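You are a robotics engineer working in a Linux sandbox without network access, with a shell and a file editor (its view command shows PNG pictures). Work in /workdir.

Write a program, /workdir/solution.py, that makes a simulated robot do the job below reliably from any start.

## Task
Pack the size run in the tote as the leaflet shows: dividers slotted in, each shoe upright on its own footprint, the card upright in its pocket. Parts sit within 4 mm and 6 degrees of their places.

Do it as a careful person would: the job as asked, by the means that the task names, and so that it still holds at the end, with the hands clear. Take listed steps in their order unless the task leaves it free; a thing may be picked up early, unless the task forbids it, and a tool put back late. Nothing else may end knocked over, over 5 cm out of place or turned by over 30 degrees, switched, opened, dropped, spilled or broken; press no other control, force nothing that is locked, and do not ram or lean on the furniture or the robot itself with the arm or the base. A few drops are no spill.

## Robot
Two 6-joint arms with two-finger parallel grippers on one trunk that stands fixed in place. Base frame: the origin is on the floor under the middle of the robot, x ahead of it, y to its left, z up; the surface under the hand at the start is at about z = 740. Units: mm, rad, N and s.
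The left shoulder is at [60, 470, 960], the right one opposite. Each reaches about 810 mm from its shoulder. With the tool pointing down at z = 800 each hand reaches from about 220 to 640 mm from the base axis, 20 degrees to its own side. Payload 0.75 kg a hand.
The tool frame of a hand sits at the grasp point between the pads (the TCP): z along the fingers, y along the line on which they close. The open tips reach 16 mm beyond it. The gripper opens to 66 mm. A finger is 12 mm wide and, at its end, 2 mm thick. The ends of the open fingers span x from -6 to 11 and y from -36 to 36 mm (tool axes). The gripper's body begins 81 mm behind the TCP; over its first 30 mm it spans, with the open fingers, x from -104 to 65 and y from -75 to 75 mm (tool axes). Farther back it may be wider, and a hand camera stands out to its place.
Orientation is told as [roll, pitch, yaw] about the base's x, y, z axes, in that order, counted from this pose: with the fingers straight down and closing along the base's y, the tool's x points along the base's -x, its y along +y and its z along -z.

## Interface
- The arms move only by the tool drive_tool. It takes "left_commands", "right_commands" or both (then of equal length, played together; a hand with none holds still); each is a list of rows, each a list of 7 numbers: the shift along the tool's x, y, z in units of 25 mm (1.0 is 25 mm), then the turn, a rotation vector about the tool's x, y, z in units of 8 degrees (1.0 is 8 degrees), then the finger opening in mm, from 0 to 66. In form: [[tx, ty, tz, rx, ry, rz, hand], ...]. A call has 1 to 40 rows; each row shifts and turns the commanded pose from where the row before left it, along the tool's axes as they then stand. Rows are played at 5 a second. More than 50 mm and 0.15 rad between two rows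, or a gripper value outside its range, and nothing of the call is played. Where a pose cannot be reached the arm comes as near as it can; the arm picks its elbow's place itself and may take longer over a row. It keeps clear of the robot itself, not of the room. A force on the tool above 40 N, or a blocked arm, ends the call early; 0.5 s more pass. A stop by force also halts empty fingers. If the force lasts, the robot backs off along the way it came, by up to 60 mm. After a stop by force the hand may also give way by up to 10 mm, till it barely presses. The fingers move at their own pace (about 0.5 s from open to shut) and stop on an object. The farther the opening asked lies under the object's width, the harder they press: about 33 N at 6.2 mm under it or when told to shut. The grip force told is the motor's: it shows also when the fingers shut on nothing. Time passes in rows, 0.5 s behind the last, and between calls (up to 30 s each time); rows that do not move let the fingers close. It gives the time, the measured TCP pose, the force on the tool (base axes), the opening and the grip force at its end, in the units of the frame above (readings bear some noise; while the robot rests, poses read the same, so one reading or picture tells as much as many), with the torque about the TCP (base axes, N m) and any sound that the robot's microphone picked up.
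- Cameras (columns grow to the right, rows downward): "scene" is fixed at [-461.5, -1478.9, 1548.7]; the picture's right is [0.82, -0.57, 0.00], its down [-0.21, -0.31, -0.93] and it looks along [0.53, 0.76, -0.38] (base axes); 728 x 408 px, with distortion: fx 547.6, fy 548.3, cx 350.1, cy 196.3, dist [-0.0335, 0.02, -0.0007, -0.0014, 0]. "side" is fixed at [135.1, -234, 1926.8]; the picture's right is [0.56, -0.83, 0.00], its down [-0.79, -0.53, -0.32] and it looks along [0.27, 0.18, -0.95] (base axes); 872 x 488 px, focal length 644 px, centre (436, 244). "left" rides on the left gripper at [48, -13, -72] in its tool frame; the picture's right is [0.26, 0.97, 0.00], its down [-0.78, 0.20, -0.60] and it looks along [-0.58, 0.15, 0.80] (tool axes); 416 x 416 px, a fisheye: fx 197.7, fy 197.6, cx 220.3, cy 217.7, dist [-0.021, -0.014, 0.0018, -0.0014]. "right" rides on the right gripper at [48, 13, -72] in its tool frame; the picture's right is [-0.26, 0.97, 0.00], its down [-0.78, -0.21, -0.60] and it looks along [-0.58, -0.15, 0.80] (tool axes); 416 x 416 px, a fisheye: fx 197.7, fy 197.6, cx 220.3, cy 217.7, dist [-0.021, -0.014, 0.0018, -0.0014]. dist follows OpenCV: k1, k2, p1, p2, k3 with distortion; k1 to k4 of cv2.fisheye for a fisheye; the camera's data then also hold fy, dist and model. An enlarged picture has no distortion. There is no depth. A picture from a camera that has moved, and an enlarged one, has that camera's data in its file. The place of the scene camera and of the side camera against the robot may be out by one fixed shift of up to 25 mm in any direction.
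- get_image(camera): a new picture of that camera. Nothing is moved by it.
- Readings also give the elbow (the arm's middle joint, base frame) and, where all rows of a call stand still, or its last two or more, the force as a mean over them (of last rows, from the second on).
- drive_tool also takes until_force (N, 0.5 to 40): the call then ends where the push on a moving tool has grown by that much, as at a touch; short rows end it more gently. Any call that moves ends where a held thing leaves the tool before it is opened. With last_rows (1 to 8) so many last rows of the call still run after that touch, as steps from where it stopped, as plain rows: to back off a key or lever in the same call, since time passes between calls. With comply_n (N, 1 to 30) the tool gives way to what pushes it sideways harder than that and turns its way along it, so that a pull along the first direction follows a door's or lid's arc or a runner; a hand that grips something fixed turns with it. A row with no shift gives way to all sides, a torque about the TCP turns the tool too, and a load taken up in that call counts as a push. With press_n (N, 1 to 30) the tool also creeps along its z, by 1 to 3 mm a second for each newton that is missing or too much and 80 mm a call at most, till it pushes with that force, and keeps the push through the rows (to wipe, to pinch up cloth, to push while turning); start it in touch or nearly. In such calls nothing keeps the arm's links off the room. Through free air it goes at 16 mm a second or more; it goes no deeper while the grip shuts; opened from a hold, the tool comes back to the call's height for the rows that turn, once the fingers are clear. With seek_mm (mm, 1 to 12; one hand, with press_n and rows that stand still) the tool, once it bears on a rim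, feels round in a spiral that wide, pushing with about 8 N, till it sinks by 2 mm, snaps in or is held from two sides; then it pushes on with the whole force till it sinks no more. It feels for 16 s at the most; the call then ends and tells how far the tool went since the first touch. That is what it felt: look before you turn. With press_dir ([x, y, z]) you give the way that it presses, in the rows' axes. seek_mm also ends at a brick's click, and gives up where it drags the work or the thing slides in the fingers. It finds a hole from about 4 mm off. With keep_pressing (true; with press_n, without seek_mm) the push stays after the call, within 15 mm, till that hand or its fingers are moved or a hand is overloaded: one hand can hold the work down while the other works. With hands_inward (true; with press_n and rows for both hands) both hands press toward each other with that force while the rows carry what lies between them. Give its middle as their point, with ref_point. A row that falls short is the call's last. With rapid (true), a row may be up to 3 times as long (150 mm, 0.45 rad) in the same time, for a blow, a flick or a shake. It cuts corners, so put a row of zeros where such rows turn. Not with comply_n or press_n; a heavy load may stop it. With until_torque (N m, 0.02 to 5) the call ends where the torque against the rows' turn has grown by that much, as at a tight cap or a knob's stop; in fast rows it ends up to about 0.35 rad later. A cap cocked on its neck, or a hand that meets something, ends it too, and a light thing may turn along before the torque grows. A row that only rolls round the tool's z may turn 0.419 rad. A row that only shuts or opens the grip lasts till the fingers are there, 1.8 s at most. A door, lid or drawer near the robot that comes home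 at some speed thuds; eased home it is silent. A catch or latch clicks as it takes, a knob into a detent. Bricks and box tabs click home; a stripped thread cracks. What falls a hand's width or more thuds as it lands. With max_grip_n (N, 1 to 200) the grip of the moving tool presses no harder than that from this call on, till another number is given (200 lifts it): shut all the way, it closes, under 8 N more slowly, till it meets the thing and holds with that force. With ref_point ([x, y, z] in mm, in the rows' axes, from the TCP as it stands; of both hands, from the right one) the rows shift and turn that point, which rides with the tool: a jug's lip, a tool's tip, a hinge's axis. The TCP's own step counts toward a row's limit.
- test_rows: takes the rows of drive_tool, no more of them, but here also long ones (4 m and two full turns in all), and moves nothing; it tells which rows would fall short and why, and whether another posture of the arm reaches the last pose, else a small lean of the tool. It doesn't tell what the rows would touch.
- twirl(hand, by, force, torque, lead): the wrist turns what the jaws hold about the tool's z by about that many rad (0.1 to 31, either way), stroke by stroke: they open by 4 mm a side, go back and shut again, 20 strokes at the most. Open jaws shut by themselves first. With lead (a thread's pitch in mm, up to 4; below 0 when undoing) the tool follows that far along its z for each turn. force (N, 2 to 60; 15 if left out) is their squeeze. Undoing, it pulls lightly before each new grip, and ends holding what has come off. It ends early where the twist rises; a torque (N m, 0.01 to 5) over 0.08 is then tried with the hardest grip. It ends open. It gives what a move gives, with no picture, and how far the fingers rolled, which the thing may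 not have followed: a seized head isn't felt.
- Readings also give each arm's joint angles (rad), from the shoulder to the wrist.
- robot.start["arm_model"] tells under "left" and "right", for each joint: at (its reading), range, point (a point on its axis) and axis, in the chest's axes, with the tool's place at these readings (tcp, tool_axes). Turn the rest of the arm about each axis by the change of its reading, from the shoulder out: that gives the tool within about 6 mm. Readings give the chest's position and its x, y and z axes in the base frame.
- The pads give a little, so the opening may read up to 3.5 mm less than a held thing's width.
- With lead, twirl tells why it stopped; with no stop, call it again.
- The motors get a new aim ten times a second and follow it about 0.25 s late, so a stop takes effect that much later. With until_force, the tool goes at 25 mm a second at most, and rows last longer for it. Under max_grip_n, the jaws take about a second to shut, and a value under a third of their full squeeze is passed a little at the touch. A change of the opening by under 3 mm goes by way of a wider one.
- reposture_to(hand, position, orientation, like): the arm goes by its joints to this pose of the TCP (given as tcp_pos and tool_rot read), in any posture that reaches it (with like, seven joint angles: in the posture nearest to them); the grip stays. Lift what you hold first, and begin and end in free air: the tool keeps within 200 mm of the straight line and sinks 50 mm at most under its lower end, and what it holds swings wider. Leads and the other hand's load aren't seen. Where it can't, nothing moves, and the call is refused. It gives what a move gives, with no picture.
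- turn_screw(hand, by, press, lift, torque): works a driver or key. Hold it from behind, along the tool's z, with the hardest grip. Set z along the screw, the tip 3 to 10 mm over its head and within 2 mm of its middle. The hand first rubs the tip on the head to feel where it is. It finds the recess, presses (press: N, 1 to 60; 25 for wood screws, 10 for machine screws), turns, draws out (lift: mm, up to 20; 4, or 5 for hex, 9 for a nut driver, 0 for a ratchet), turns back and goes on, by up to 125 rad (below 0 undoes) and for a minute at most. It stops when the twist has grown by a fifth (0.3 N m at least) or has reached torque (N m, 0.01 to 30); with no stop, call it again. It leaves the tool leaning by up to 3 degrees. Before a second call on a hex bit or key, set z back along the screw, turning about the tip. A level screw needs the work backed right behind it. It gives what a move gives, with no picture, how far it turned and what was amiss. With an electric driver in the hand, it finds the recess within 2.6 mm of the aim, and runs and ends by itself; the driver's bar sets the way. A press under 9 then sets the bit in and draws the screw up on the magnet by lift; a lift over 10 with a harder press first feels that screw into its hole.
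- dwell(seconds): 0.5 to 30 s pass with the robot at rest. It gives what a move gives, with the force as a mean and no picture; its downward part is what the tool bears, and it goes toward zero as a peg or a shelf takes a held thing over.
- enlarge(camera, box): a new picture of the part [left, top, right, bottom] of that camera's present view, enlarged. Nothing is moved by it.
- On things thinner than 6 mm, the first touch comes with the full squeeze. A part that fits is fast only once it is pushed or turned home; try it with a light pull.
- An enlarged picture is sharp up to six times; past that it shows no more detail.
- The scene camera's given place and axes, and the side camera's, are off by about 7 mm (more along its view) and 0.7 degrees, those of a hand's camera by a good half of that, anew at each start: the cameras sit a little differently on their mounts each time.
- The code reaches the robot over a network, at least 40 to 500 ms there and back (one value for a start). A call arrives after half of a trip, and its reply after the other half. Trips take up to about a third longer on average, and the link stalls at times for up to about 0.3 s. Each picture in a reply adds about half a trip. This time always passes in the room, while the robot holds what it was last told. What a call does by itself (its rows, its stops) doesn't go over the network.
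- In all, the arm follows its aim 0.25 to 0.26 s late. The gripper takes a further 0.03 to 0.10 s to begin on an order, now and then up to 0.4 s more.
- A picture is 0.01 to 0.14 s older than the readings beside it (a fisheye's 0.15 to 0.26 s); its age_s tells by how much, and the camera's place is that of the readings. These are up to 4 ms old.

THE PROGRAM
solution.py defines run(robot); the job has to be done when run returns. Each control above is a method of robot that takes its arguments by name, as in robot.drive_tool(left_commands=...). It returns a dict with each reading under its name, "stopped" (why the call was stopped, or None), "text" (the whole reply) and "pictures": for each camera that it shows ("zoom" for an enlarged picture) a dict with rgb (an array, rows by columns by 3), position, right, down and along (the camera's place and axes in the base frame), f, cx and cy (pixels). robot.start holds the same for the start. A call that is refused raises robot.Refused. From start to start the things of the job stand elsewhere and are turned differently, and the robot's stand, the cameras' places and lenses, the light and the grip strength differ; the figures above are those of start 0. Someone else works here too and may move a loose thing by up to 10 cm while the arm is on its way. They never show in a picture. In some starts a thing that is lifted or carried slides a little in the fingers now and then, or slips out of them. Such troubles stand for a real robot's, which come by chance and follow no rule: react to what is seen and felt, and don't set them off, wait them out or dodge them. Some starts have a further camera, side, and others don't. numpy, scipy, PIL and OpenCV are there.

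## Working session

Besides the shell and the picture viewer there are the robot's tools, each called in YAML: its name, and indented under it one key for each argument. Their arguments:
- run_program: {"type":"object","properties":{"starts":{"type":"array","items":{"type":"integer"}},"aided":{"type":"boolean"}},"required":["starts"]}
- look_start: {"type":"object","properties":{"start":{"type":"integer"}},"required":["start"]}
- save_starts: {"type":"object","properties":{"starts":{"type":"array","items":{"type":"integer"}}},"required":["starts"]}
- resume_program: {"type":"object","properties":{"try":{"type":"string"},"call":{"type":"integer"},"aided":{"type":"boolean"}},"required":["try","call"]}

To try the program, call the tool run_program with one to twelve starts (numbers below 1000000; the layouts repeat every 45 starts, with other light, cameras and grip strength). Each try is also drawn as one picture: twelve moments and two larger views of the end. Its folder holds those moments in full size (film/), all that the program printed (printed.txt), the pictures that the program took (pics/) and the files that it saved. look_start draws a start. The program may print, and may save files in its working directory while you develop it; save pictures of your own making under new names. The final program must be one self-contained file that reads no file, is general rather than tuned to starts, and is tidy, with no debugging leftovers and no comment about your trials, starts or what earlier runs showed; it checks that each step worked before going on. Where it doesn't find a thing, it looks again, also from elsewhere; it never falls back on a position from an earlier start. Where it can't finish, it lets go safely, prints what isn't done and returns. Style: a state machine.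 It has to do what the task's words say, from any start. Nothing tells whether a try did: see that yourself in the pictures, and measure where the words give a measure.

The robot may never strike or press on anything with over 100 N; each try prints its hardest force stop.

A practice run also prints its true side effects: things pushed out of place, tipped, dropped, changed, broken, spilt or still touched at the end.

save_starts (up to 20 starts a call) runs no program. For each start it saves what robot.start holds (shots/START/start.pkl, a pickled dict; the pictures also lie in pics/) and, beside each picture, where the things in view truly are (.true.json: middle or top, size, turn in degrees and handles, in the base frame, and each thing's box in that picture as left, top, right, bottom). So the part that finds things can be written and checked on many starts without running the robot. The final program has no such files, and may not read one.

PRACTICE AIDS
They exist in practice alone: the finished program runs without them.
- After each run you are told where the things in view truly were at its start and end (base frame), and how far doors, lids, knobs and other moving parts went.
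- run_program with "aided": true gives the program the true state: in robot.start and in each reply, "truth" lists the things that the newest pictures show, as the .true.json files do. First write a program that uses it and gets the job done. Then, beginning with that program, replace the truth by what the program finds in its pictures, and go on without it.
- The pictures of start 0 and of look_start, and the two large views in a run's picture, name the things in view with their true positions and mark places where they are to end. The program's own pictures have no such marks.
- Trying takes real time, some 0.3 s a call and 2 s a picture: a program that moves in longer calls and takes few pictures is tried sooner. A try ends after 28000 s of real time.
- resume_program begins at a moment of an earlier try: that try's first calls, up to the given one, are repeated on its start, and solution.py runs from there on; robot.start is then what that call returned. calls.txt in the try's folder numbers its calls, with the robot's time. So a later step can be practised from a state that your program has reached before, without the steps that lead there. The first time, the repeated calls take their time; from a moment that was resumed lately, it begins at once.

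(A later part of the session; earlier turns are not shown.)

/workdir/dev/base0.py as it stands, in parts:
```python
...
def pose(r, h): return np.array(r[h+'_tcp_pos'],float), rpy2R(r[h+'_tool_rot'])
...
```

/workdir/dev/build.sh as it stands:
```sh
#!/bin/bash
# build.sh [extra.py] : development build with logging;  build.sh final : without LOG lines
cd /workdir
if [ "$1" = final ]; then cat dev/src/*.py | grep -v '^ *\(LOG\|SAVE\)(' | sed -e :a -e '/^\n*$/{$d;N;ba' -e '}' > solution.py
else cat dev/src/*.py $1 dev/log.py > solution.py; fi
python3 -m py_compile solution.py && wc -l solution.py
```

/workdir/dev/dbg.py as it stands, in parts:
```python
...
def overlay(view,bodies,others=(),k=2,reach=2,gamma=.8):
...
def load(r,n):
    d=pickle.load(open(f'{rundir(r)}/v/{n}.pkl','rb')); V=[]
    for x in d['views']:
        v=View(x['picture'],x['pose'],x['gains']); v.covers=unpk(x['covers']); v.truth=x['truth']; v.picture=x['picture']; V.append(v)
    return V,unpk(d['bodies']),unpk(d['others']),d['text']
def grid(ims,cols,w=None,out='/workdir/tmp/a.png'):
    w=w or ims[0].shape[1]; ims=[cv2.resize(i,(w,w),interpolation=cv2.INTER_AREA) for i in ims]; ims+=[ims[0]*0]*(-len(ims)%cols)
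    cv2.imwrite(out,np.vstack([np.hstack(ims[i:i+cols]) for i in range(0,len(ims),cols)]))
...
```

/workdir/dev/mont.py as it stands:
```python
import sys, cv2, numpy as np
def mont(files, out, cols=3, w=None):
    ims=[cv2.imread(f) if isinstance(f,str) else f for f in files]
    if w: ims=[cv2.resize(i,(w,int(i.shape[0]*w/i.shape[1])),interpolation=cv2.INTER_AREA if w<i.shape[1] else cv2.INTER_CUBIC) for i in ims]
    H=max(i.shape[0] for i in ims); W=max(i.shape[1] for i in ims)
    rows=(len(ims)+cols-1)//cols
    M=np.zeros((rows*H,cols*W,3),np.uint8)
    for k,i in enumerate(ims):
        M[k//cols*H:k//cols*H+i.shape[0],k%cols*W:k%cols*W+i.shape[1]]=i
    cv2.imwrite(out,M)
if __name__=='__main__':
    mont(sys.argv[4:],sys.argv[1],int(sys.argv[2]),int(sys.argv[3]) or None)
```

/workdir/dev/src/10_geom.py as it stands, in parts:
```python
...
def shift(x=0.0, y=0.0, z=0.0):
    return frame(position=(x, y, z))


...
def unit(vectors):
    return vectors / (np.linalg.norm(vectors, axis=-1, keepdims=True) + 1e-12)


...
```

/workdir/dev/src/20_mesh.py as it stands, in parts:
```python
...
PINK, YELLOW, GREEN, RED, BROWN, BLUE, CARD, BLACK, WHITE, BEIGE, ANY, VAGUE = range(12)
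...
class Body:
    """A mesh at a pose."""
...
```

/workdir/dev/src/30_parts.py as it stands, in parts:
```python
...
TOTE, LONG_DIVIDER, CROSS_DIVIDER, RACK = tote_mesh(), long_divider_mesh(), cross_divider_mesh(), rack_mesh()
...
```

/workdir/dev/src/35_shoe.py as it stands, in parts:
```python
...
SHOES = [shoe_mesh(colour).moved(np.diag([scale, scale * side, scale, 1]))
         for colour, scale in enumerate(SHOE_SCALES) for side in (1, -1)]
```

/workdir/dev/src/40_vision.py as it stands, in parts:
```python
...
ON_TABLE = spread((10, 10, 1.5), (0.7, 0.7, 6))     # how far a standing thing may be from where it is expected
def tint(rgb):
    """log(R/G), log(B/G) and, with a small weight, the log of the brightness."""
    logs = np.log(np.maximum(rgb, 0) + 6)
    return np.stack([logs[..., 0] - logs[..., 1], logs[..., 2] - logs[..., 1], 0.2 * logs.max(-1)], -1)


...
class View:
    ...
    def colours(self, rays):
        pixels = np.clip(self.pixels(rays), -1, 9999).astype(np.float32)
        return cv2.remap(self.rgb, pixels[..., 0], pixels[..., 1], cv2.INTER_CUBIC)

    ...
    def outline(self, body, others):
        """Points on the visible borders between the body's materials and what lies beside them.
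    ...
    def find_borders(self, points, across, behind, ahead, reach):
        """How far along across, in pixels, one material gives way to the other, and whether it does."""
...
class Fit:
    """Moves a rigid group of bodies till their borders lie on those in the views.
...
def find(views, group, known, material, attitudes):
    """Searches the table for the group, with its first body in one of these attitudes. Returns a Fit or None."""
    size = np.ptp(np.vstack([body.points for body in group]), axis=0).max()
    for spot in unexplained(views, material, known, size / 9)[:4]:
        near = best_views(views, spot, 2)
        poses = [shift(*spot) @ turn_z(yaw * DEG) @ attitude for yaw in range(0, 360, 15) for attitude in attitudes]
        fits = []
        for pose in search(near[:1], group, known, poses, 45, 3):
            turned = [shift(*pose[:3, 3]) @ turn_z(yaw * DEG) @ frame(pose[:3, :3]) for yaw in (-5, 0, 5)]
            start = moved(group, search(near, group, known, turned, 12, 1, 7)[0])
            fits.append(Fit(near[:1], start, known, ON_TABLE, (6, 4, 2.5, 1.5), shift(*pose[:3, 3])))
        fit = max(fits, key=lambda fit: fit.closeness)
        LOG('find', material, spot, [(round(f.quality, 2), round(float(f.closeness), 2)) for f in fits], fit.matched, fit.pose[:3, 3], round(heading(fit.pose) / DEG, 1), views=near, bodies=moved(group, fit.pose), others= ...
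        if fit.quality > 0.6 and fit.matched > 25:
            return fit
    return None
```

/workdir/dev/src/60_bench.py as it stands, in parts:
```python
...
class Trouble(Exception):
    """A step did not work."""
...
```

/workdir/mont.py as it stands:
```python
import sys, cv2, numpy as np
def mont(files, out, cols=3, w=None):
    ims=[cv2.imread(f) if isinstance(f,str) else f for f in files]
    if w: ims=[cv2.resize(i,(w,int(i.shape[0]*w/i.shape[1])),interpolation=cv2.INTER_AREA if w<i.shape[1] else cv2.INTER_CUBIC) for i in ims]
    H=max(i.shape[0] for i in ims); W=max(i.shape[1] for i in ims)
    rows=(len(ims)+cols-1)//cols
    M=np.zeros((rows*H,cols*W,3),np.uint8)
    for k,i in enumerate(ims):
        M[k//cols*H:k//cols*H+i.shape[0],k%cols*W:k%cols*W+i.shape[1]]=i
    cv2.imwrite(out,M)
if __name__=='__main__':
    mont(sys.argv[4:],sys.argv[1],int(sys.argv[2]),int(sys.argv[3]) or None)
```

```bash
cd /workdir && cat dev/src/80_job.py; cat dev/log.py dev/dbg.py dev/show.py
```

```text
# ---------------------------------------------------------------- the job

class Job:
    """The state machine. Each state is a method that returns the next one."""

    def __init__(self, robot):
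        self.bench = Bench(robot)
        self.rack, self.card_stand = Body(RACK), Body(CARD_STAND)
        self.dividers = [Board(f"{name} long divider", LONG_DIVIDER, BROWN, shift(0, side * CELL_WIDTH, FLOOR), 18)
                         for name, side in (("right", -1), ("middle", 0), ("left", 1))]
        self.dividers.append(Board("cross divider", CROSS_DIVIDER, WHITE, shift(z=FLOOR) @ turn_z(-90 * DEG), 16))
        self.shoes = [Shoe(index) for index in range(8)]
        self.card = Board("card", SIZE_CARD, CARD, shift(-HALF_LENGTH - 1.8, 0, POCKET_FLOOR) @ turn_z(-90 * DEG), 6)
        self.parts = self.dividers + self.shoes + [self.card]
        self.bench.things += [self.rack, self.card_stand] + self.parts
        self.part = self.leg = None

    def run(self):
        state = self.calibrate
        while state:
            LOG('==', state.__name__, self.part and self.part.name)
            state = state()

    # helpers

    def group(self, part):
        """The part, and its stand with all else that is on it."""
        if part.stand is None:
            return [part]
        return [part, part.stand] + [other for other in self.parts if other.stand is part.stand and other is not part]

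    def settle_group(self, group, pose):
        for body, copy in zip(group, moved(group, pose)):
            body.pose = copy.pose

    def nearer_arm(self, pose):
        return min(self.bench.arms, key=lambda arm: np.linalg.norm(arm.shoulder[:3, 3] - pose[:3, 3]))

    def refit(self, part, view):
        group = self.group(part)
        others = self.bench.standing(*group)
        fit = Fit([view], group, others, ON_TABLE, (6, 3, 1.5), shift(*part.pose[:3, 3]))
        LOG('  refit', part.name, round(fit.quality, 2), fit.matched, fit.vector / spread(1, 1), view=view, bodies=moved(group, fit.pose), others=others)
        if fit.quality < 0.5:
            raise Trouble(f"the {part.name} is not where it was")
        self.settle_group(group, fit.pose)
        return fit

    def view_from_above(self, part):
        arm = self.nearer_arm(part.pose)
        self.bench.park(self.bench.other(arm))
        self.bench.face(arm, part.points.mean(0), UP, [230, 280])
        return self.bench.look(arm, part.points)

    def measure_load(self, arm, sigma):
        bench, part = self.bench, arm.load
        held = arm.carried()
        others = bench.standing()
        around = np.vstack([held[0].points * (1, 1, 0) + (x, y, 0) for x, y in ((-40, -40), (40, 40), (-40, 40), (40, -40))] + [held[0].points])
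        views = [bench.look(arm), bench.look(bench.other(arm), around)]
        for view in views:
            bench.anchor(view, others + held)
        fit = Fit(views, held, others, sigma, (7, 4, 2, 1.2), frame(held[0].pose[:3, :3], (arm.tool @ inverse(FINGERTIPS))[:3, 3]))
        LOG('  load', part.name, round(fit.quality, 2), fit.matched, fit.vector / spread(1, 1), fit.sigma / spread(1, 1), TRUE(self, part, fit.pose), views=views, bodies=[Body(part.mesh, fit.pose), bench.tote], others=others)
        if fit.quality < 0.4:
            raise Trouble(f"the {part.name} is not in the hand")
        arm.hold = inverse(arm.tool) @ fit.pose

    # states

    def calibrate(self):
        for arm in self.bench.arms:
            self.bench.calibrate(arm)
        return self.survey

    def survey(self):
        bench, views = self.bench, []
        for arm in bench.arms[::-1]:
            for x, y in ((-70, 290), (70, 290), (70, 490), (-70, 490)):
                bench.face(arm, np.array([x, y * arm.sign, 0]), np.array([-0.15, 0, 1]), [340])
                views.append(bench.look(arm))
        LOG('survey', views=views)
        for stand, parts in ((self.rack, self.dividers), (self.card_stand, [self.card])):
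            group = [Body(stand.mesh, np.eye(4))]
            group += [Body(part.mesh, shift(0, RACK_PITCH * (index - (len(parts) - 1) / 2), STAND_FLOOR))
                      for index, part in enumerate(parts)]
            fit = find(views, group, bench.standing(), BROWN, [np.eye(4)])
            for body, copy in zip([stand] + parts, moved(group, fit.pose)):
                body.pose, body.stand = copy.pose, stand
        for shoe in self.shoes:
            shoe.pose = find(views, [Body(shoe.mesh, np.eye(4))], bench.standing(), shoe.material, [np.eye(4)]).pose
        return self.tell_feet

    def tell_feet(self):
        for pair in zip(self.shoes[::2], self.shoes[1::2]):
            votes = []
            for shoe, twin in (pair, pair[::-1]):
                view = self.view_from_above(shoe)
                self.refit(shoe, view)
                own, mirrored = (Fit([view], [Body(mesh, shoe.pose)], self.bench.standing(shoe), ON_TABLE, (1.5, 1))
                                 for mesh in (shoe.mesh, twin.mesh))
                votes.append(own.closeness - mirrored.closeness)
            LOG('feet', np.array(votes))
            if sum(votes) < 0:
                pair[0].pose, pair[1].pose = pair[1].pose, pair[0].pose
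        return self.choose

    def choose(self):
        SAVE(self)
        self.part = next((part for part in self.parts if not part.packed), None)
        return self.plan if self.part else None

    def plan(self):
        cost, legs = Planner(self.bench, self.part, self.bench.standing(self.part)).best()
        LOG('plan', round(cost, 2), *[DESCRIBE(leg) for leg in legs])
        if not legs:
            raise Trouble(f"no way to bring the {self.part.name} to its place")
        self.leg = legs[0]
        return self.pick

    def pick(self):
        bench, part, arm = self.bench, self.part, self.leg.arm
        bench.park(bench.other(arm))
        opening = part.opening(bench.in_tote(part.pose))
        tool = part.pose @ self.leg.grasp
        lift = CRUISE + 4 - apply(tool, hand_cloud(OPEN))[:, 2].min()
        bench.travel(arm, [arm.nearest(shift(z=lift + more) @ tool) for more in (35, 0, 70)], OPEN)
        self.refit(part, bench.look(arm))
        tool = part.pose @ self.leg.grasp
        arm.slide(shift(z=lift) @ tool, opening=opening)
        arm.slide(shift(z=lift - 12) @ tool)
        arm.settle(shift(z=lift - 12) @ tool, 1.5)
        if arm.lower(tool) > 4:
            raise Trouble(f"the fingers met something over the {part.name}")
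        arm.settle(tool, 1.2)
        arm.grip(0)
        LOG('  gap', arm.gap, part.width)
        arm.load, arm.hold, part.stand = part, inverse(arm.tool) @ part.pose, None
        arm.rise(CRUISE)
        LOG('  gap', arm.gap)
        return self.hand_over if self.leg.taker else self.carry

    def hand_over(self):
        bench, part, giver, leg = self.bench, self.part, self.leg.arm, self.leg.taker
        bench.travel(giver, [giver.nearest(self.leg.goal @ inverse(giver.hold))])
        bench.face(leg.arm, giver.carried()[0].points.mean(0), np.array([-1, 0.3 * leg.arm.sign, 0.8]), [280, 340])
        self.measure_load(giver, spread((3, 2, 3), (2, 4, 1.5)))
        tool = giver.tool @ giver.hold @ leg.grasp
        bench.travel(leg.arm, [leg.arm.nearest(tool @ BACK_OFF)], part.opening(False))
        leg.arm.slide(tool @ shift(z=-25))
        leg.arm.slide(tool)
        leg.arm.settle(tool, 1.0)
        leg.arm.grip(0)
        LOG('  gap', leg.arm.gap, giver.gap)
        leg.arm.load, leg.arm.hold = part, inverse(leg.arm.tool) @ giver.tool @ giver.hold
        giver.load = None
        giver.grip(part.opening(False))
        giver.slide(giver.tool @ BACK_OFF)
        bench.park(giver)
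        self.leg = leg
        return self.carry

    def carry(self):
        bench, part, arm, goal = self.bench, self.part, self.leg.arm, self.leg.goal
        watcher = bench.other(arm)
        tool = shift(z=CRUISE + 4 - goal[2, 3]) @ goal @ inverse(arm.hold)
        bench.travel(arm, [arm.nearest(shift(z=more) @ tool) for more in (12, 30, 60)])
        arm.slide(tool)
        if part is self.card or part.mesh is CROSS_DIVIDER:
            direction = np.array([-1, 0.4 * watcher.sign, 1])
        else:
            direction = np.array([-0.1, watcher.sign, 0.9])
        bench.face(watcher, arm.carried()[0].points.mean(0) - 30 * UP, direction, [280, 340, 420])
        self.measure_load(arm, spread((3, 2, 3), (3, 4, 2)))
        return self.pocket if part is self.card else self.slot if isinstance(part, Board) else self.set_down

    def slot(self):
        arm, part, goal = self.leg.arm, self.part, self.leg.goal

        def tool(along, height, slope=0.0):
            corner = shift(part.half)
            return goal @ shift(along, 0, height - FLOOR) @ corner @ turn_y(slope) @ inverse(corner) @ inverse(arm.hold)

        slope = 2 * DEG
        arm.slide(tool(-3, RIM + 12, slope))
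        arm.slide(tool(-3, RIM + 6, slope))
        self.measure_load(arm, spread(1.5, 0.7))
        arm.slide(tool(-3, RIM + 3, slope))
        arm.settle(tool(-3, RIM + 3, slope), 1.0)
        arm.lower(tool(-3, RIM - 4.5, slope))
        arm.slide(tool(2, RIM - 4.5, slope))
        arm.slide(tool(2, RIM - 4.5))
        LOG('  level', arm.force, TRUE(self, part, arm.tool @ arm.hold))
        arm.lower(tool(0, RIM - 16))
        arm.lower(tool(0, 36))
        arm.lower(tool(0, FLOOR - 2))
        return self.release

    def pocket(self):
        arm, goal = self.leg.arm, self.leg.goal
        inward = self.bench.tote.pose[:3, 0]

        def tool(gap, height):
            return shift(*(UP * (height - POCKET_FLOOR) - inward * gap)) @ goal @ inverse(arm.hold)

        arm.slide(tool(5, RIM + 8))
        self.measure_load(arm, spread(1.5, 0.7))
        arm.lower(tool(4, POCKET_TOP + 4))
        arm.settle(tool(0, POCKET_TOP + 4), 0.7)
        arm.lower(tool(-1, POCKET_TOP - 6))
        arm.lower(tool(0, POCKET_FLOOR + 1))
        return self.release

    def set_down(self):
        arm = self.leg.arm
        tool = self.leg.goal @ inverse(arm.hold)
        arm.slide(shift(z=RIM + 2) @ tool)
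        for height in (30, 12, 5):
            arm.lower(shift(z=height) @ tool)
        arm.settle(shift(z=4) @ tool, 1.0)
        arm.lower(shift(z=-1) @ tool)
        return self.release

    def release(self):
        arm, part = self.leg.arm, self.part
        part.pose, arm.load = arm.tool @ arm.hold, None
        arm.grip(part.width + 8)
        arm.rise(CRUISE + 30)
        arm.grip(OPEN)
        return self.check

    def check(self):
        bench, part, arm = self.bench, self.part, self.leg.arm
        part.pose = self.leg.goal
        views = [bench.look(arm), bench.look(bench.other(arm), np.vstack([part.points - 40, part.points + 40]))]
        for view in views:
            bench.anchor(view, bench.standing())
        fit = Fit(views, [part], bench.standing(), spread(4, 3), (7, 4, 2, 1.2))
        LOG('  check', part.name, round(fit.quality, 2), fit.matched, fit.vector / spread(1, 1), fit.sigma / spread(1, 1), TRUE(self, part, fit.pose), views=views, bodies=[Body(part.mesh, fit.pose)], others=bench.standing(part))
        part.pose = fit.pose
        part.packed = np.linalg.norm((bench.tote.pose @ part.place - self.leg.goal)[:3, 3]) < 5
        if fit.quality < 0.4 or np.abs(fit.vector / spread(6, 5)).max() > 1:
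            raise Trouble("bad")
        return self.choose


def run(robot):
    Job(robot).run()


# ---- development logging (not part of the final program)
import pickle, time, os, sys, traceback
np.set_printoptions(precision=2, suppress=True, linewidth=220)
_T0=time.time(); _N=[0]; _ST={'t':0,'calls':0,'truth':None}
_VI=View.__init__
def _vi(self,picture,pose,gains):
    _VI(self,picture,pose,gains); self.picture=picture; self.truth=_ST['truth']
View.__init__=_vi
def _meshname(m):
    for k,v in globals().items():
        if v is m: return k
    for i,v in enumerate(globals().get('SHOES',[])):
        if v is m: return f'SHOES[{i}]'
def _pk(bs): return [(_meshname(b.mesh),np.array(b.pose)) for b in bs]
def LOG(*a,view=None,views=(),bodies=(),others=()):
    tag=''
    views=[view] if view is not None else list(views)
    if views:
        os.makedirs('v',exist_ok=True); tag=f'[v{_N[0]}]'
        pickle.dump(dict(text=' '.join(map(str,a)),views=[dict(picture=v.picture,pose=v.pose,gains=v.gains,covers=_pk(v.covers),truth=v.truth) for v in views],bodies=_pk(bodies),others=_pk(others)),open(f'v/{_N[0]}.pkl','wb')); _N[0]+=1
    with open('log.txt','a') as f: print(f"{_ST['calls']} {_ST['t']:.0f}s",*a,tag,file=f)
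class _Spy:
    def __init__(s,r): s.r=r; s.start=r.start; s.Refused=r.Refused; _ST['truth']=r.start.get('truth')
    def __getattr__(s,n):
        def f(**k):
            t=time.time(); r=getattr(s.r,n)(**k); _ST['calls']+=1; _ST['t']=r.get('t',_ST['t']); _ST['truth']=r.get('truth'); _ST['sim']=_ST.get('sim',0)+time.time()-t
            extra=[l for l in r['text'].split('\n') if l and not l.startswith(('t:','left_','right_','chest','left joints','right joints','stops so far'))]
            if n not in('get_image','enlarge') and extra: LOG('   !',' | '.join(extra)[:260])
            return r
        return f
_run=run
def run(robot):
    try: _run(_Spy(robot))
    finally: LOG('END real',round(time.time()-_T0),'sim',round(_ST.get('sim',0)),'cpu',round(time.process_time()))
def DESCRIBE(leg):
    g=leg.grasp@inverse(FINGERTIPS); z=g[:3,2]
    return f"[{leg.arm.side} at {g[:3,3].round()} pitch {np.arctan2(z[0],-z[2])/DEG:.0f} roll {np.arcsin(z[1])/DEG:.0f} flip {int(g[1,1]<0)} -> {leg.goal[:3,3].round()} {heading(leg.goal)/DEG:.0f} {DESCRIBE(leg.taker) if leg.taker else ''}]"
def TRUE(job,part,pose):
    T=_ST['truth']
    if not T: return ''
    for t in T:
        if 'tote' in t['name']: _ST['o']=np.array([t['centre'][0]+3.5,t['centre'][1],740])
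    if 'o' not in _ST: return ''
    P=part.mesh.points; c=apply(pose,[0,0,P[:,2].max()/2 if isinstance(part,Board) else 37.5*P[:,2].max()/76.3])
    C=[t for t in T if t['name'].endswith(part.name.split()[-1])]
    if not C: return 'true?'
    t=min(C,key=lambda t:np.linalg.norm(t['centre']-_ST['o']-c))
    return f"est {c.round(1)} {heading(pose)/DEG:.1f} {lean(pose)/DEG:.1f} true {t['centre']-_ST['o']} {t['yaw']+90*('shoe' in t['name'])} {t['tilt']}"
class _P(pickle.Pickler):
    def persistent_id(s,o):
        if isinstance(o,_Spy): return 'robot'
        if isinstance(o,Mesh): return _meshname(o)
        if isinstance(o,type) and o.__name__ in globals() and globals()[o.__name__] is o and o.__module__==Job.__module__: return o.__name__
def SAVE(job):
    os.makedirs('s',exist_ok=True)
    with open(f"s/{_ST['calls']}.pkl",'wb') as f: _P(f).dump((job,_ST.get('o')))
def run(robot):
    spy=_Spy(robot)
    try:
        if robot.start.get('t',1)>0:
            name,call=open('/workdir/dev/resume.txt').read().split()
            class U(pickle.Unpickler):
                def persistent_load(s,i): return spy if i=='robot' else eval(i)
            job,o=U(open(f'/workdir/runs/{name}/s/{call}.pkl','rb')).load(); _ST['calls']=int(call)
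            if o is not None: _ST['o']=o
            Job.calibrate=lambda s:s.choose
            job.run()
        else: _run(spy)
    except Exception: LOG(traceback.format_exc()); print(traceback.format_exc()[-500:])
    finally: LOG('END real',round(time.time()-_T0),'sim',round(_ST.get('sim',0)),'cpu',round(time.process_time()))
import sys,glob,pickle,time,os
sys.path.insert(0,'/workdir/dev')
for _f in sorted(glob.glob('/workdir/dev/src/*.py')): exec(compile(open(_f).read(),_f,'exec'))
from mont import mont
np.set_printoptions(precision=2,suppress=True,linewidth=200)
PAL=np.array([[255,120,190],[255,220,0],[0,200,90],[255,0,0],[140,80,20],[70,90,200],[255,200,255],[0,0,0],[255,255,255],[170,160,130],[90,90,90]],np.uint8)
def picpose(p): return frame(Rotation.from_matrix(np.array([p['right'],p['down'],p['along']]).T).as_matrix(),p['position'])
def overlay(view,bodies,others=(),k=2,reach=2,gamma=.8):
    im=cv2.resize((255*np.clip(view.rgb[...,::-1]/255,0,1)**gamma).astype(np.uint8),None,fx=k,fy=k,interpolation=cv2.INTER_CUBIC)
    for b in bodies:
        P,A,M,M2=view.outline(b,list(bodies)+[o for o in others if not any(o is x for x in bodies)])
        if not len(P): continue
        off,found=view.find_borders(P,A,M,M2,reach*max(1,round(view.f/200)))
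        for uv,o,f in zip(view.pixels(P),off,found):
            cv2.circle(im,tuple(np.rint(((uv+.5)*k-.5)*16).astype(int)),18,(0,0,255) if not f else (0,255,0) if abs(o)<.8*max(1,view.f/200)**.5 else (255,255,0),-1,cv2.LINE_AA,4)
    return im
def labels(view,k=2): return cv2.resize(PAL[view.shares.argmax(2)][...,::-1],None,fx=k,fy=k,interpolation=cv2.INTER_NEAREST)
def floor_gains(pic,pose,tote):
    v=View(pic,pose,[1,1,1]); P,A,M,M2=v.outline(tote,[]); off,found=v.find_borders(P,A,M,M2,3); k=found&(M<4)
    t=np.median(tint(v.colours((unit(P)+A*4/v.f)[None])[0])[k],0); d=np.exp((TINTS[BLUE]-t)*1.06); return np.array([d[0],1,d[1]])
def LOG(*a,**k): print(*a)
def rundir(r): return sorted(glob.glob(f'/workdir/runs/*{r}'))[-1] if isinstance(r,str) else sorted(glob.glob(f'/workdir/runs/*_start{r}'))[-1]
def unpk(l): return [Body(eval(n),p) for n,p in l if n]
def load(r,n):
    d=pickle.load(open(f'{rundir(r)}/v/{n}.pkl','rb')); V=[]
    for x in d['views']:
        v=View(x['picture'],x['pose'],x['gains']); v.covers=unpk(x['covers']); v.truth=x['truth']; v.picture=x['picture']; V.append(v)
    return V,unpk(d['bodies']),unpk(d['others']),d['text']
def grid(ims,cols,w=None,out='/workdir/tmp/a.png'):
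    w=w or ims[0].shape[1]; ims=[cv2.resize(i,(w,w),interpolation=cv2.INTER_AREA) for i in ims]; ims+=[ims[0]*0]*(-len(ims)%cols)
    cv2.imwrite(out,np.vstack([np.hstack(ims[i:i+cols]) for i in range(0,len(ims),cols)]))
import json
def layout(s):
    A=[json.load(open(f))['things'] for f in glob.glob(f'/workdir/shots/{s%45}/pics/*.true.json')]; out={}
    for n in {t['name'] for T in A for t in T}: out[n]=max([[t for t in T if t['name']==n] for T in A],key=len)
    return out
from dbg import *
# show.py run cols width n...
r=sys.argv[1]; r=int(r) if r.isdigit() else r; ims=[]
for n in sys.argv[4:]:
    V,B,O,t=load(r,n.rstrip('lr'))
    for v in V:
        im=labels(v) if n.endswith('l') else overlay(v,[] if n.endswith('r') else B,O); cv2.putText(im,n,(8,40),0,1.3,(255,255,255),3); ims.append(im)
grid(ims,int(sys.argv[2]),int(sys.argv[3]))
```

```bash
cd /workdir && tail -12 runs/011_start4/log.txt && python3 dev/show.py 4 2 700 21 21l && echo ok
```

```text
          ~~~~^^^^^
  File "solution.py", line 1448, in run
    Job(robot).run()
    ~~~~~~~~~~~~~~^^
  File "solution.py", line 1222, in run
    state = state()
  File "solution.py", line 1288, in survey
    for body, copy in zip([stand] + parts, moved(group, fit.pose)):
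                                                        ^^^^^^^^
AttributeError: 'NoneType' object has no attribute 'pose'
 
59 137s END real 98 sim 79 cpu 20 
ok
```

View /workdir/tmp/a.png

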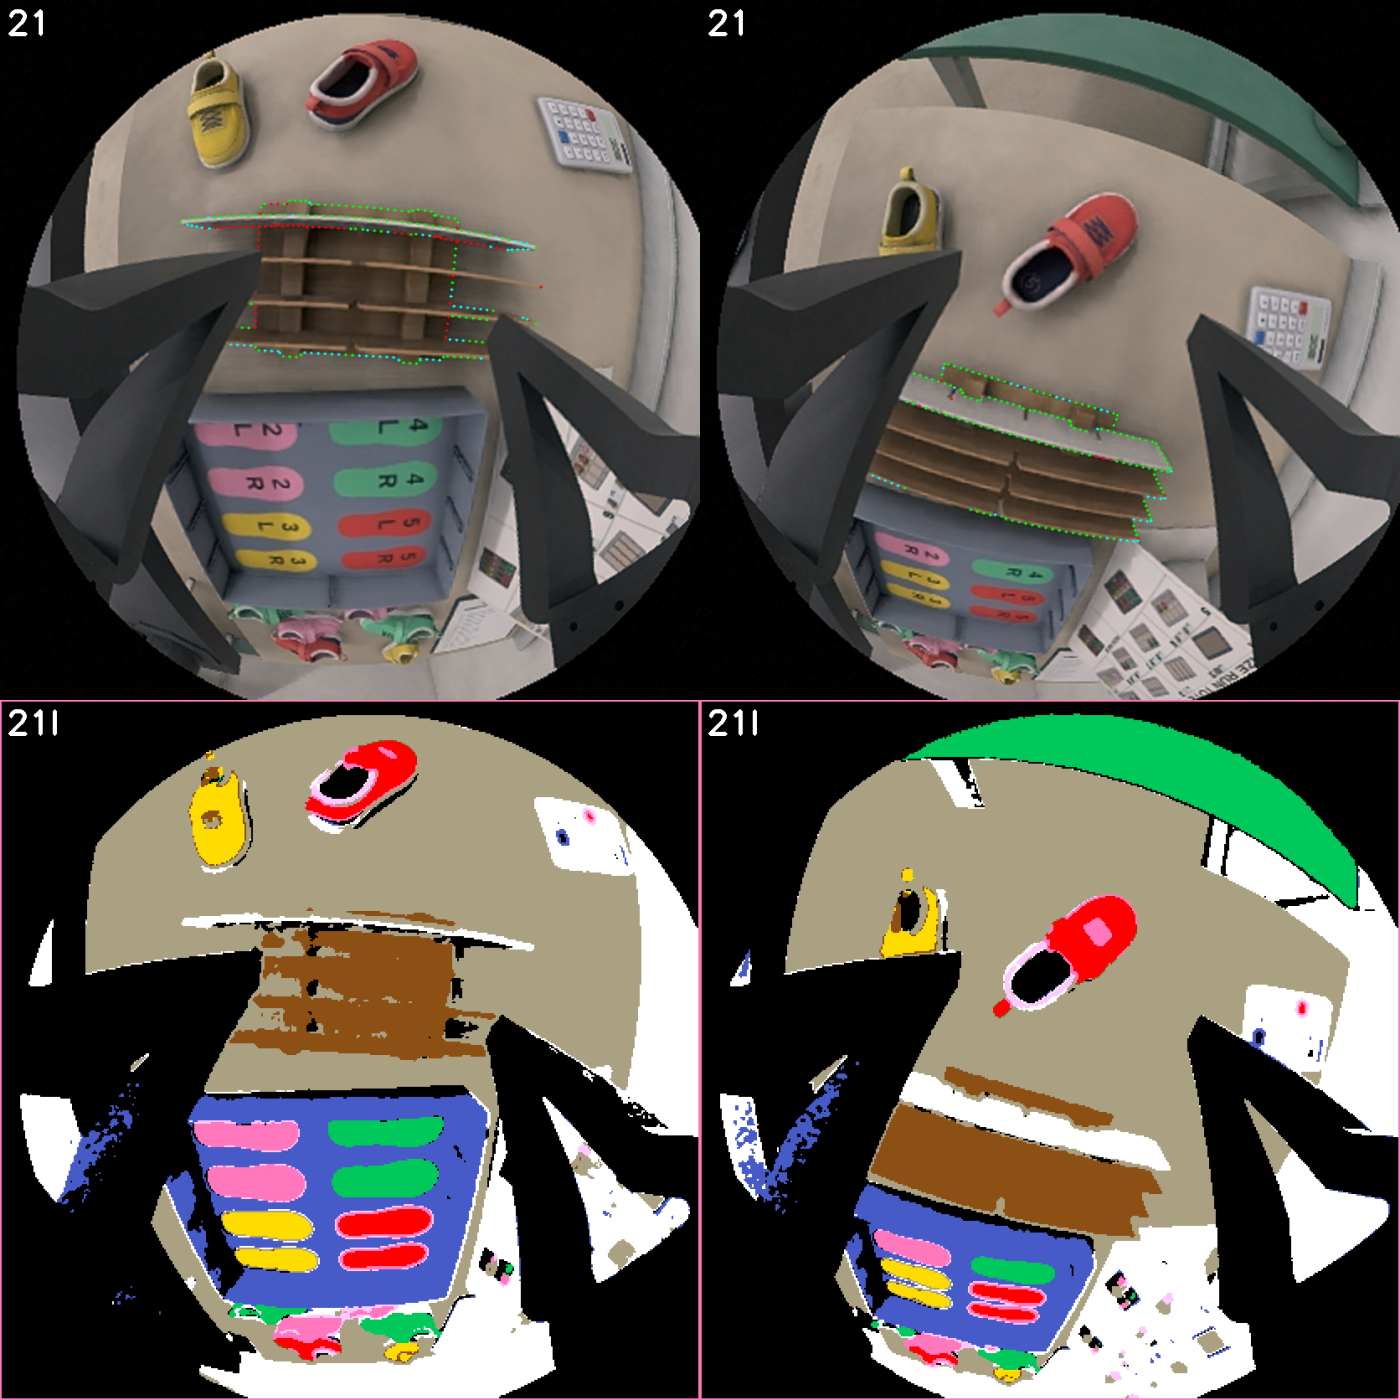

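```bash
cd /workdir && python3 - <<'E'
import re
p='dev/src/40_vision.py'; s=open(p).read()
s=s.replace("""            fits.append(Fit(near[:1], start, known, ON_TABLE, (6, 4, 2.5, 1.5), shift(*pose[:3, 3])))
        fit = max(fits, key=lambda fit: fit.closeness)""","""            fits += [Fit([view], start, known, ON_TABLE, (6, 4, 2.5, 1.5), shift(*pose[:3, 3])) for view in near]
        fit = max(fits, key=lambda fit: fit.closeness * fit.matched / (fit.matched + 25))""")
open(p,'w').write(s)
p='dev/src/80_job.py'; s=open(p).read()
s=s.replace("if fit.quality < 0.5:\n            raise Trouble(f\"the {part.name} is not where","if fit.quality < 0.4:\n            raise Trouble(f\"the {part.name} is not where")
open(p,'w').write(s)
E
dev/build.sh
```

```text
1520 solution.py
```

run_program:
  starts: [4]
  aided: true

```text
start 4: the program ran to its end; ended at 143 s after 59 calls; force stops 0; side effects: none; picture: runs/012_start4/film.png
truly, at the start (base frame, mm): brown divider middle [492.0, 176.0, 776.0], turned -5.0 degrees; brown divider middle [495.0, 212.0, 776.0], turned -5.0 degrees; brown divider middle [498.0, 248.0, 776.0], turned -5.0 degrees; white divider middle [501.0, 284.0, 776.0], turned -5.0 degrees; pink shoe middle [384.0, -373.0, 771.0], turned -96.0 degrees; pink shoe middle [516.0, -272.0, 771.0], turned -87.0 degrees; yellow shoe middle [353.0, 434.0, 773.0], turned -173.0 degrees; yellow shoe middle [574.0, -540.0, 773.0], turned 161.0 degrees; green shoe middle [334.0, -276.0, 775.0], turned -92.0 degrees; green shoe middle [562.0, -375.0, 775.0], turned 89.0 degrees; red shoe middle [373.0, -462.0, 778.0], turned 95.0 degrees; red shoe middle [506.0, 454.0, 777.0], turned -38.0 degrees; size run card middle [257.0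, 206.0, 776.0], turned -84.0 degrees; card stand middle [256.0, 205.0, 751.0], turned -84.0 degrees; grooved tote middle [441.0, -50.0, 776.0], turned -90.0 degrees; shoe strap middle [354.0, 426.0, 790.0], turned to -0.0 degrees (shut 0.0, open 110.0)
truly, at the end (base frame, mm): brown divider middle [492.0, 176.0, 776.0], turned -5.0 degrees; brown divider middle [495.0, 212.0, 776.0], turned -5.0 degrees; brown divider middle [498.0, 248.0, 776.0], turned -5.0 degrees; white divider middle [501.0, 284.0, 776.0], turned -5.0 degrees; pink shoe middle [384.0, -373.0, 771.0], turned -96.0 degrees; pink shoe middle [516.0, -272.0, 771.0], turned -87.0 degrees; yellow shoe middle [353.0, 434.0, 773.0], turned -173.0 degrees; yellow shoe middle [574.0, -540.0, 773.0], turned 161.0 degrees; green shoe middle [334.0, -276.0, 775.0], turned -92.0 degrees; green shoe middle [562.0, -375.0, 775.0], turned 89.0 degrees; red shoe middle [373.0, -462.0, 778.0], turned 95.0 degrees; red shoe middle [506.0, 454.0, 777.0], turned -38.0 degrees; size run card middle [257.0, 206.0, 776.0], turned -84.0 degrees; shoe strap middle [364.0, -463.0, 796.0], turned to -0.0 degrees (shut 0.0, open 110.0); shoe strap middle [354.0, 426.0, 790.0], turned to -0.0 degrees (shut 0.0, open 110.0); shoe strap middle [391.0, -374.0, 786.0], turned to -0.0 degrees (shut 0.0, open 110.0)
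truly, parts that move: shoe strap turns from 0 (shut) to 110 (open) degrees: -0 at the start, -0 to -0 on the way, -0 at the end; shoe strap turns from 0 (shut) to 110 (open) degrees: -0 at the start, -0 to -0 on the way, -0 at the end; shoe strap turns from 0 (shut) to 110 (open) degrees: -0 at the start, -0 to -0 on the way, -0 at the end; shoe strap turns from 0 (shut) to 110 (open) degrees: -0 at the start, -0 to -0 on the way, -0 at the end; shoe strap turns from 0 (shut) to 110 (open) degrees: -0 at the start, -0 to -0 on the way, -0 at the end; shoe strap turns from 0 (shut) to 110 (open) degrees: -0 at the start, -0 to -0 on the way, -0 at the end; shoe strap turns from 0 (shut) to 110 (open) degrees: -0 at the start, -0 to -0 on the way, -0 at the end; shoe strap turns from 0 (shut) to 110 (open) degrees: -0 at the start, -0 to -0 on the way, -0 at the end
   else: _run(spy)
          ~~~~^^^^^
  File "solution.py", line 1448, in run
    Job(robot).run()
    ~~~~~~~~~~~~~~^^
  File "solution.py", line 1222, in run
    state = state()
  File "solution.py", line 1291, in survey
    shoe.pose = find(views, [Body(shoe.mesh, np.eye(4))], bench.standing(), shoe.material, [np.eye(4)]).pose
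                ^^^^^^^^^^^^^^^^^^^^^^^^^^^^^^^^^^^^^^^^^^^^^^^^^^^^^^^^^^^^^^^^^^^^^^^^^^^^^^^^^^^^^^^^^^^^
AttributeError: 'NoneType' object has no attribute 'pose'
```

```bash
cd /workdir && grep -A30 survey runs/012_start4/log.txt | grep -v '^ ' | cut -c1-260
```

```text
43 124s == survey None 
59 143s survey [v20]
59 143s find 4 [ 56. 264.   0.] [(0.28, 0.22), (0.5, 0.41), (0.19, 0.13), (0.51, 0.42), (0.54, 0.45), (0.92, 0.79)] 136 [ 51.47 280.46   1.3 ] -5.1 [v21]
59 143s find 4 [-176.  272.    0.] [(0.73, 0.58), (0.73, 0.6), (0.73, 0.58), (0.73, 0.6), (0.68, 0.58), (0.73, 0.6)] 59 [-189.15  256.04   -0.55] 95.7 [v22]
59 143s find 0 [ -40. -328.    0.] [(0.95, 0.8), (0.95, 0.84), (0.95, 0.8), (0.95, 0.84), (0.16, 0.12), (0.26, 0.17)] 90 [ -60.9  -323.43    1.05] -5.9 [v23]
59 143s find 0 [  96. -224.    0.] [(0.27, 0.23), (0.49, 0.3), (0.95, 0.81), (0.86, 0.64), (0.96, 0.8), (0.88, 0.64)] 84 [  72.23 -221.84    0.07] 2.6 [v24]
59 143s find 1 [ 120. -512.    0.] [(0.61, 0.54), (0.79, 0.66), (0.6, 0.53), (0.79, 0.66), (0.13, 0.1), (0.41, 0.29)] 85 [ 130.15 -489.55   -2.29] -108.8 [v25]
59 143s find 1 [-88. 448.   0.] [(0.43, 0.31), (0.55, 0.38), (0.47, 0.33), (0.53, 0.35), (0.18, 0.12), (0.2, 0.15)] 63 [-92.06 484.3   -1.25] -82.6 [v26]
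59 143s Traceback (most recent call last):
AttributeError: 'NoneType' object has no attribute 'pose'
59 143s END real 112 sim 90 cpu 23 
```

```bash
cd /workdir && python3 dev/show.py 4 2 700 26 25 && echo ok
```

```text
ok
```

View /workdir/tmp/a.png

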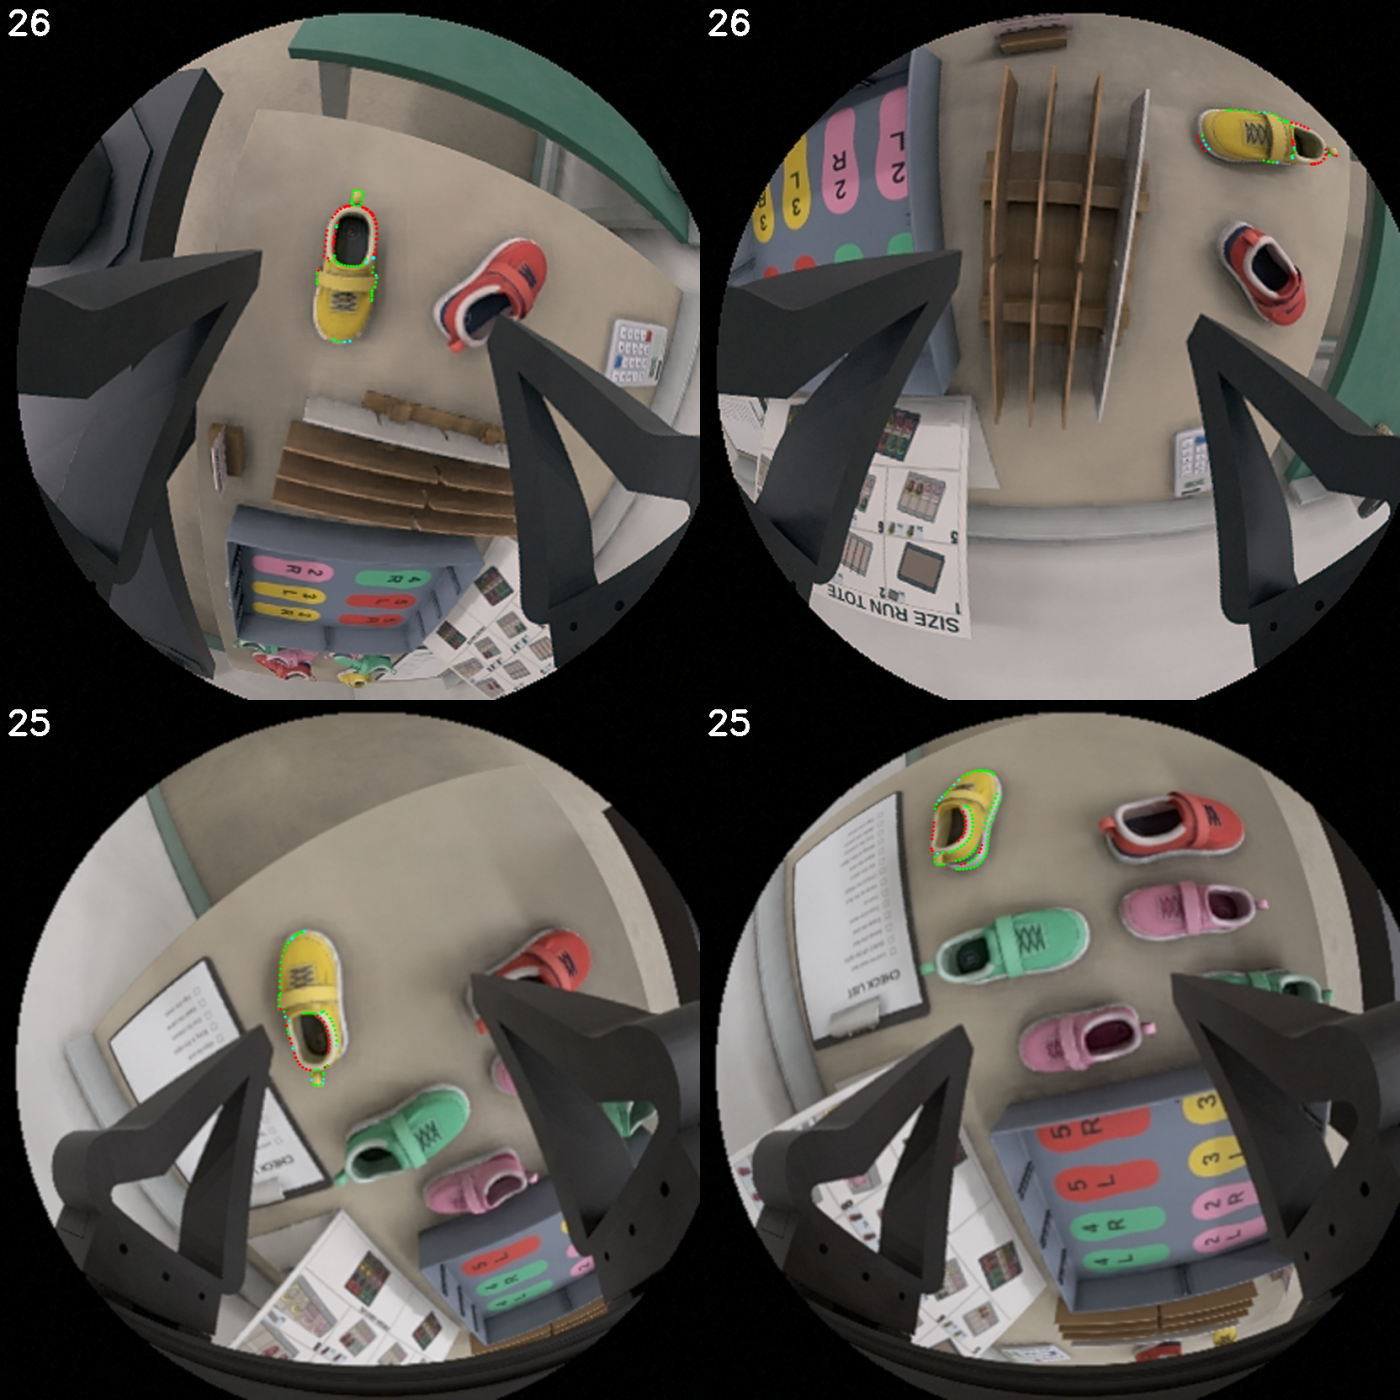

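```bash
cd /workdir && grep -v '^ ' runs/010_start0/log.txt | tail -30 | cut -c1-160; cat dev/t8.py
```

```text
102 382s survey right [v41]
104 388s survey right [v42]
106 394s survey right [v43]
108 400s survey right [v44]
110 404s survey right [v45]
112 407s item pink shoe [ -64.5 -451.    31. ] [v46]
114 411s item pink shoe [ -64.5 -451.    31. ] [v47]
116 417s item pink shoe [ -64.5 -451.    31. ] [v48]
119 428s item pink shoe [ -64.5 -451.    31. ] [v49]
122 439s item pink shoe [ 145.5 -229.    31. ] [v50]
124 445s item pink shoe [ 145.5 -229.    31. ] [v51]
127 457s item pink shoe [ 145.5 -229.    31. ] [v52]
129 461s item pink shoe [ 145.5 -229.    31. ] [v53]
131 466s item yellow shoe [ 113.5 -421.    33. ] [v54]
133 470s item yellow shoe [ 113.5 -421.    33. ] [v55]
136 481s item yellow shoe [ 113.5 -421.    33. ] [v56]
139 493s item yellow shoe [ 113.5 -421.    33. ] [v57]
141 498s item green shoe [ -75.5 -226.    35. ] [v58]
143 505s item green shoe [ -75.5 -226.    35. ] [v59]
146 516s item green shoe [ -75.5 -226.    35. ] [v60]
148 524s item green shoe [ -75.5 -226.    35. ] [v61]
150 530s item green shoe [  22.5 -326.    35. ] [v62]
152 536s item green shoe [  22.5 -326.    35. ] [v63]
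155 548s item green shoe [  22.5 -326.    35. ] [v64]
158 562s item green shoe [  22.5 -326.    35. ] [v65]
160 566s item red shoe [ 105.5 -529.    38. ] [v66]
162 571s item red shoe [ 105.5 -529.    38. ] [v67]
164 577s item red shoe [ 105.5 -529.    38. ] [v68]
166 585s item red shoe [ 105.5 -529.    38. ] [v69]
166 585s END real 469 sim 449 cpu 21 
from dbg import *
L=[load('010_start0',n)[0][0] for n in (10,12,14)]; R=[load('010_start0',n)[0][0] for n in (38,40,42)]
known=[Body(TOTE,np.eye(4))]; ims=[]
g=[Body(RACK,np.eye(4))]+[Body(LONG_DIVIDER if i<3 else CROSS_DIVIDER,shift(0,(i-1.5)*36,6)) for i in range(4)]
t=time.time()
for g,m in [(g,BROWN),([Body(CARD_STAND,np.eye(4)),Body(SIZE_CARD,shift(z=6))],BROWN)]+[([Body(SHOES[i],np.eye(4))],i//2) for i in range(8)]:
    f=find(L+R,g,known,m,[np.eye(4)]); print(time.time()-t)
    if f: known+=moved(g,f.pose)
grid([overlay(v,known[1:]) for v in L+R[:1]],2,800)
```

```bash
cd /workdir && cat > dev/t9.py <<'E'
from dbg import *
L=[load('010_start0',n)[0][0] for n in (10,12,14)]; R=[load('010_start0',n)[0][0] for n in (38,40,42)]
known=[Body(TOTE,np.eye(4))]
import builtins
for i in range(8):
    f=find(L+R,[Body(SHOES[i],np.eye(4))],known,i//2,[np.eye(4)]); known.append(Body(SHOES[i],f.pose))
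pickle.dump([b.pose for b in known[1:]],open('tmp/shoes0.pkl','wb'))
ims=[]
N='PINK YELLOW GREEN RED BROWN BLUE CARD BLACK WHITE BEIGE ANY'.split()
for n in (46,54,55,58,66,67):
    V,_,_,t=load('010_start0',n); v=V[0]; c=np.array([float(x) for x in t.split('[')[1].split(']')[0].split()])
    b=min(known[1:],key=lambda b:np.linalg.norm(b.pose[:3,3]-c))
    f=Fit([v],[b],known,ON_TABLE,(6,3,1.5),shift(*b.pose[:3,3])); b.pose=f.pose
    P,A,M,M2=v.outline(b,known); off,found=v.find_borders(P,A,M,M2,4)
    a=tint(v.colours((unit(P)-A*2.5/v.f)[None])[0]); c=tint(v.colours((unit(P)+A*2.5/v.f)[None])[0])
    print(n,t,f.quality)
    for m in sorted(set(zip(M,M2))):
        k=(M==m[0])&(M2==m[1]); print('  ',N[m[0]],N[m[1]],k.sum(),found[k].mean().round(2),np.median(a[k],0),np.median(c[k],0))
    ims.append(overlay(v,[b],known))
grid(ims,3,520)
E
python3 dev/t9.py | grep -v ^find
```

```text
46 item pink shoe [ -64.5 -451.    31. ] 0.9215686274509803
   PINK WHITE 123 0.97 [0.49 0.14 0.92] [0.15 0.02 0.92]
   PINK ANY 87 0.9 [0.37 0.14 1.01] [ 0.09 -0.09  0.94]
   WHITE ANY 109 0.98 [ 0.13 -0.01  0.91] [ 0.14 -0.11  0.8 ]
54 item yellow shoe [ 113.5 -421.    33. ] 0.8467153284671532
   YELLOW BLACK 21 0.81 [ 0.16 -0.9   1.04] [ 0.09 -0.36  0.68]
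   YELLOW WHITE 64 0.97 [ 0.22 -0.89  0.95] [ 0.08 -0.19  0.96]
   YELLOW ANY 79 0.94 [ 0.15 -0.74  1.01] [ 0.08 -0.13  0.93]
   BLACK WHITE 20 0.5 [ 0.06 -0.17  0.69] [ 0.05 -0.2   1.02]
   WHITE ANY 87 0.87 [ 0.05 -0.18  1.03] [ 0.08 -0.13  0.89]
55 item yellow shoe [ 113.5 -421.    33. ] 0.7647058823529411
   YELLOW BLACK 12 1.0 [ 0.17 -0.93  1.03] [ 0.08 -0.32  0.66]
   YELLOW WHITE 39 1.0 [ 0.21 -0.8   0.95] [ 0.07 -0.06  0.93]
   YELLOW ANY 54 0.93 [ 0.16 -0.81  1.02] [ 0.08 -0.12  0.94]
   BLACK WHITE 9 0.44 [ 0.06 -0.34  0.62] [ 0.05 -0.18  1.05]
   WHITE ANY 54 0.69 [ 0.05 -0.2   1.01] [ 0.08 -0.13  0.9 ]
58 item green shoe [ -75.5 -226.    35. ] 0.764102564102564
   GREEN WHITE 38 0.95 [-0.58 -0.26  0.9 ] [-0.13 -0.07  0.98]
   GREEN ANY 94 0.94 [-0.52 -0.27  0.9 ] [ 0.02 -0.16  0.8 ]
   WHITE ANY 54 0.91 [-0.11 -0.07  0.99] [ 0.06 -0.11  0.88]
66 item red shoe [ 105.5 -529.    38. ] 0.7283464566929134
   RED BLACK 24 0.96 [ 0.87 -0.02  1.02] [0.37 0.21 0.59]
   RED WHITE 56 0.89 [ 0.9  -0.1   0.95] [ 0.08 -0.02  0.98]
   RED ANY 98 0.92 [ 0.84 -0.11  0.97] [ 0.1  -0.11  0.95]
   BLACK WHITE 10 0.6 [0.29 0.17 0.63] [0.08 0.   1.05]
   WHITE ANY 61 1.0 [ 0.08 -0.    1.05] [ 0.09 -0.12  0.94]
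67 item red shoe [ 105.5 -529.    38. ] 0.7843137254901961
   RED BLACK 39 0.97 [ 1.03 -0.11  0.95] [-0.05  0.25  0.79]
   RED WHITE 107 1.0 [ 0.88 -0.12  0.93] [ 0.1  -0.04  0.95]
   RED ANY 79 1.0 [ 0.86 -0.09  0.99] [ 0.1  -0.12  0.97]
   BLACK WHITE 56 0.8 [-0.05  0.25  0.75] [ 0.03 -0.01  1.02]
   BLACK ANY 6 0.0 [0.48 0.16 0.92] [ 0.08 -0.12  0.97]
   WHITE ANY 117 0.99 [ 0.04 -0.03  0.94] [ 0.08 -0.11  0.83]
```

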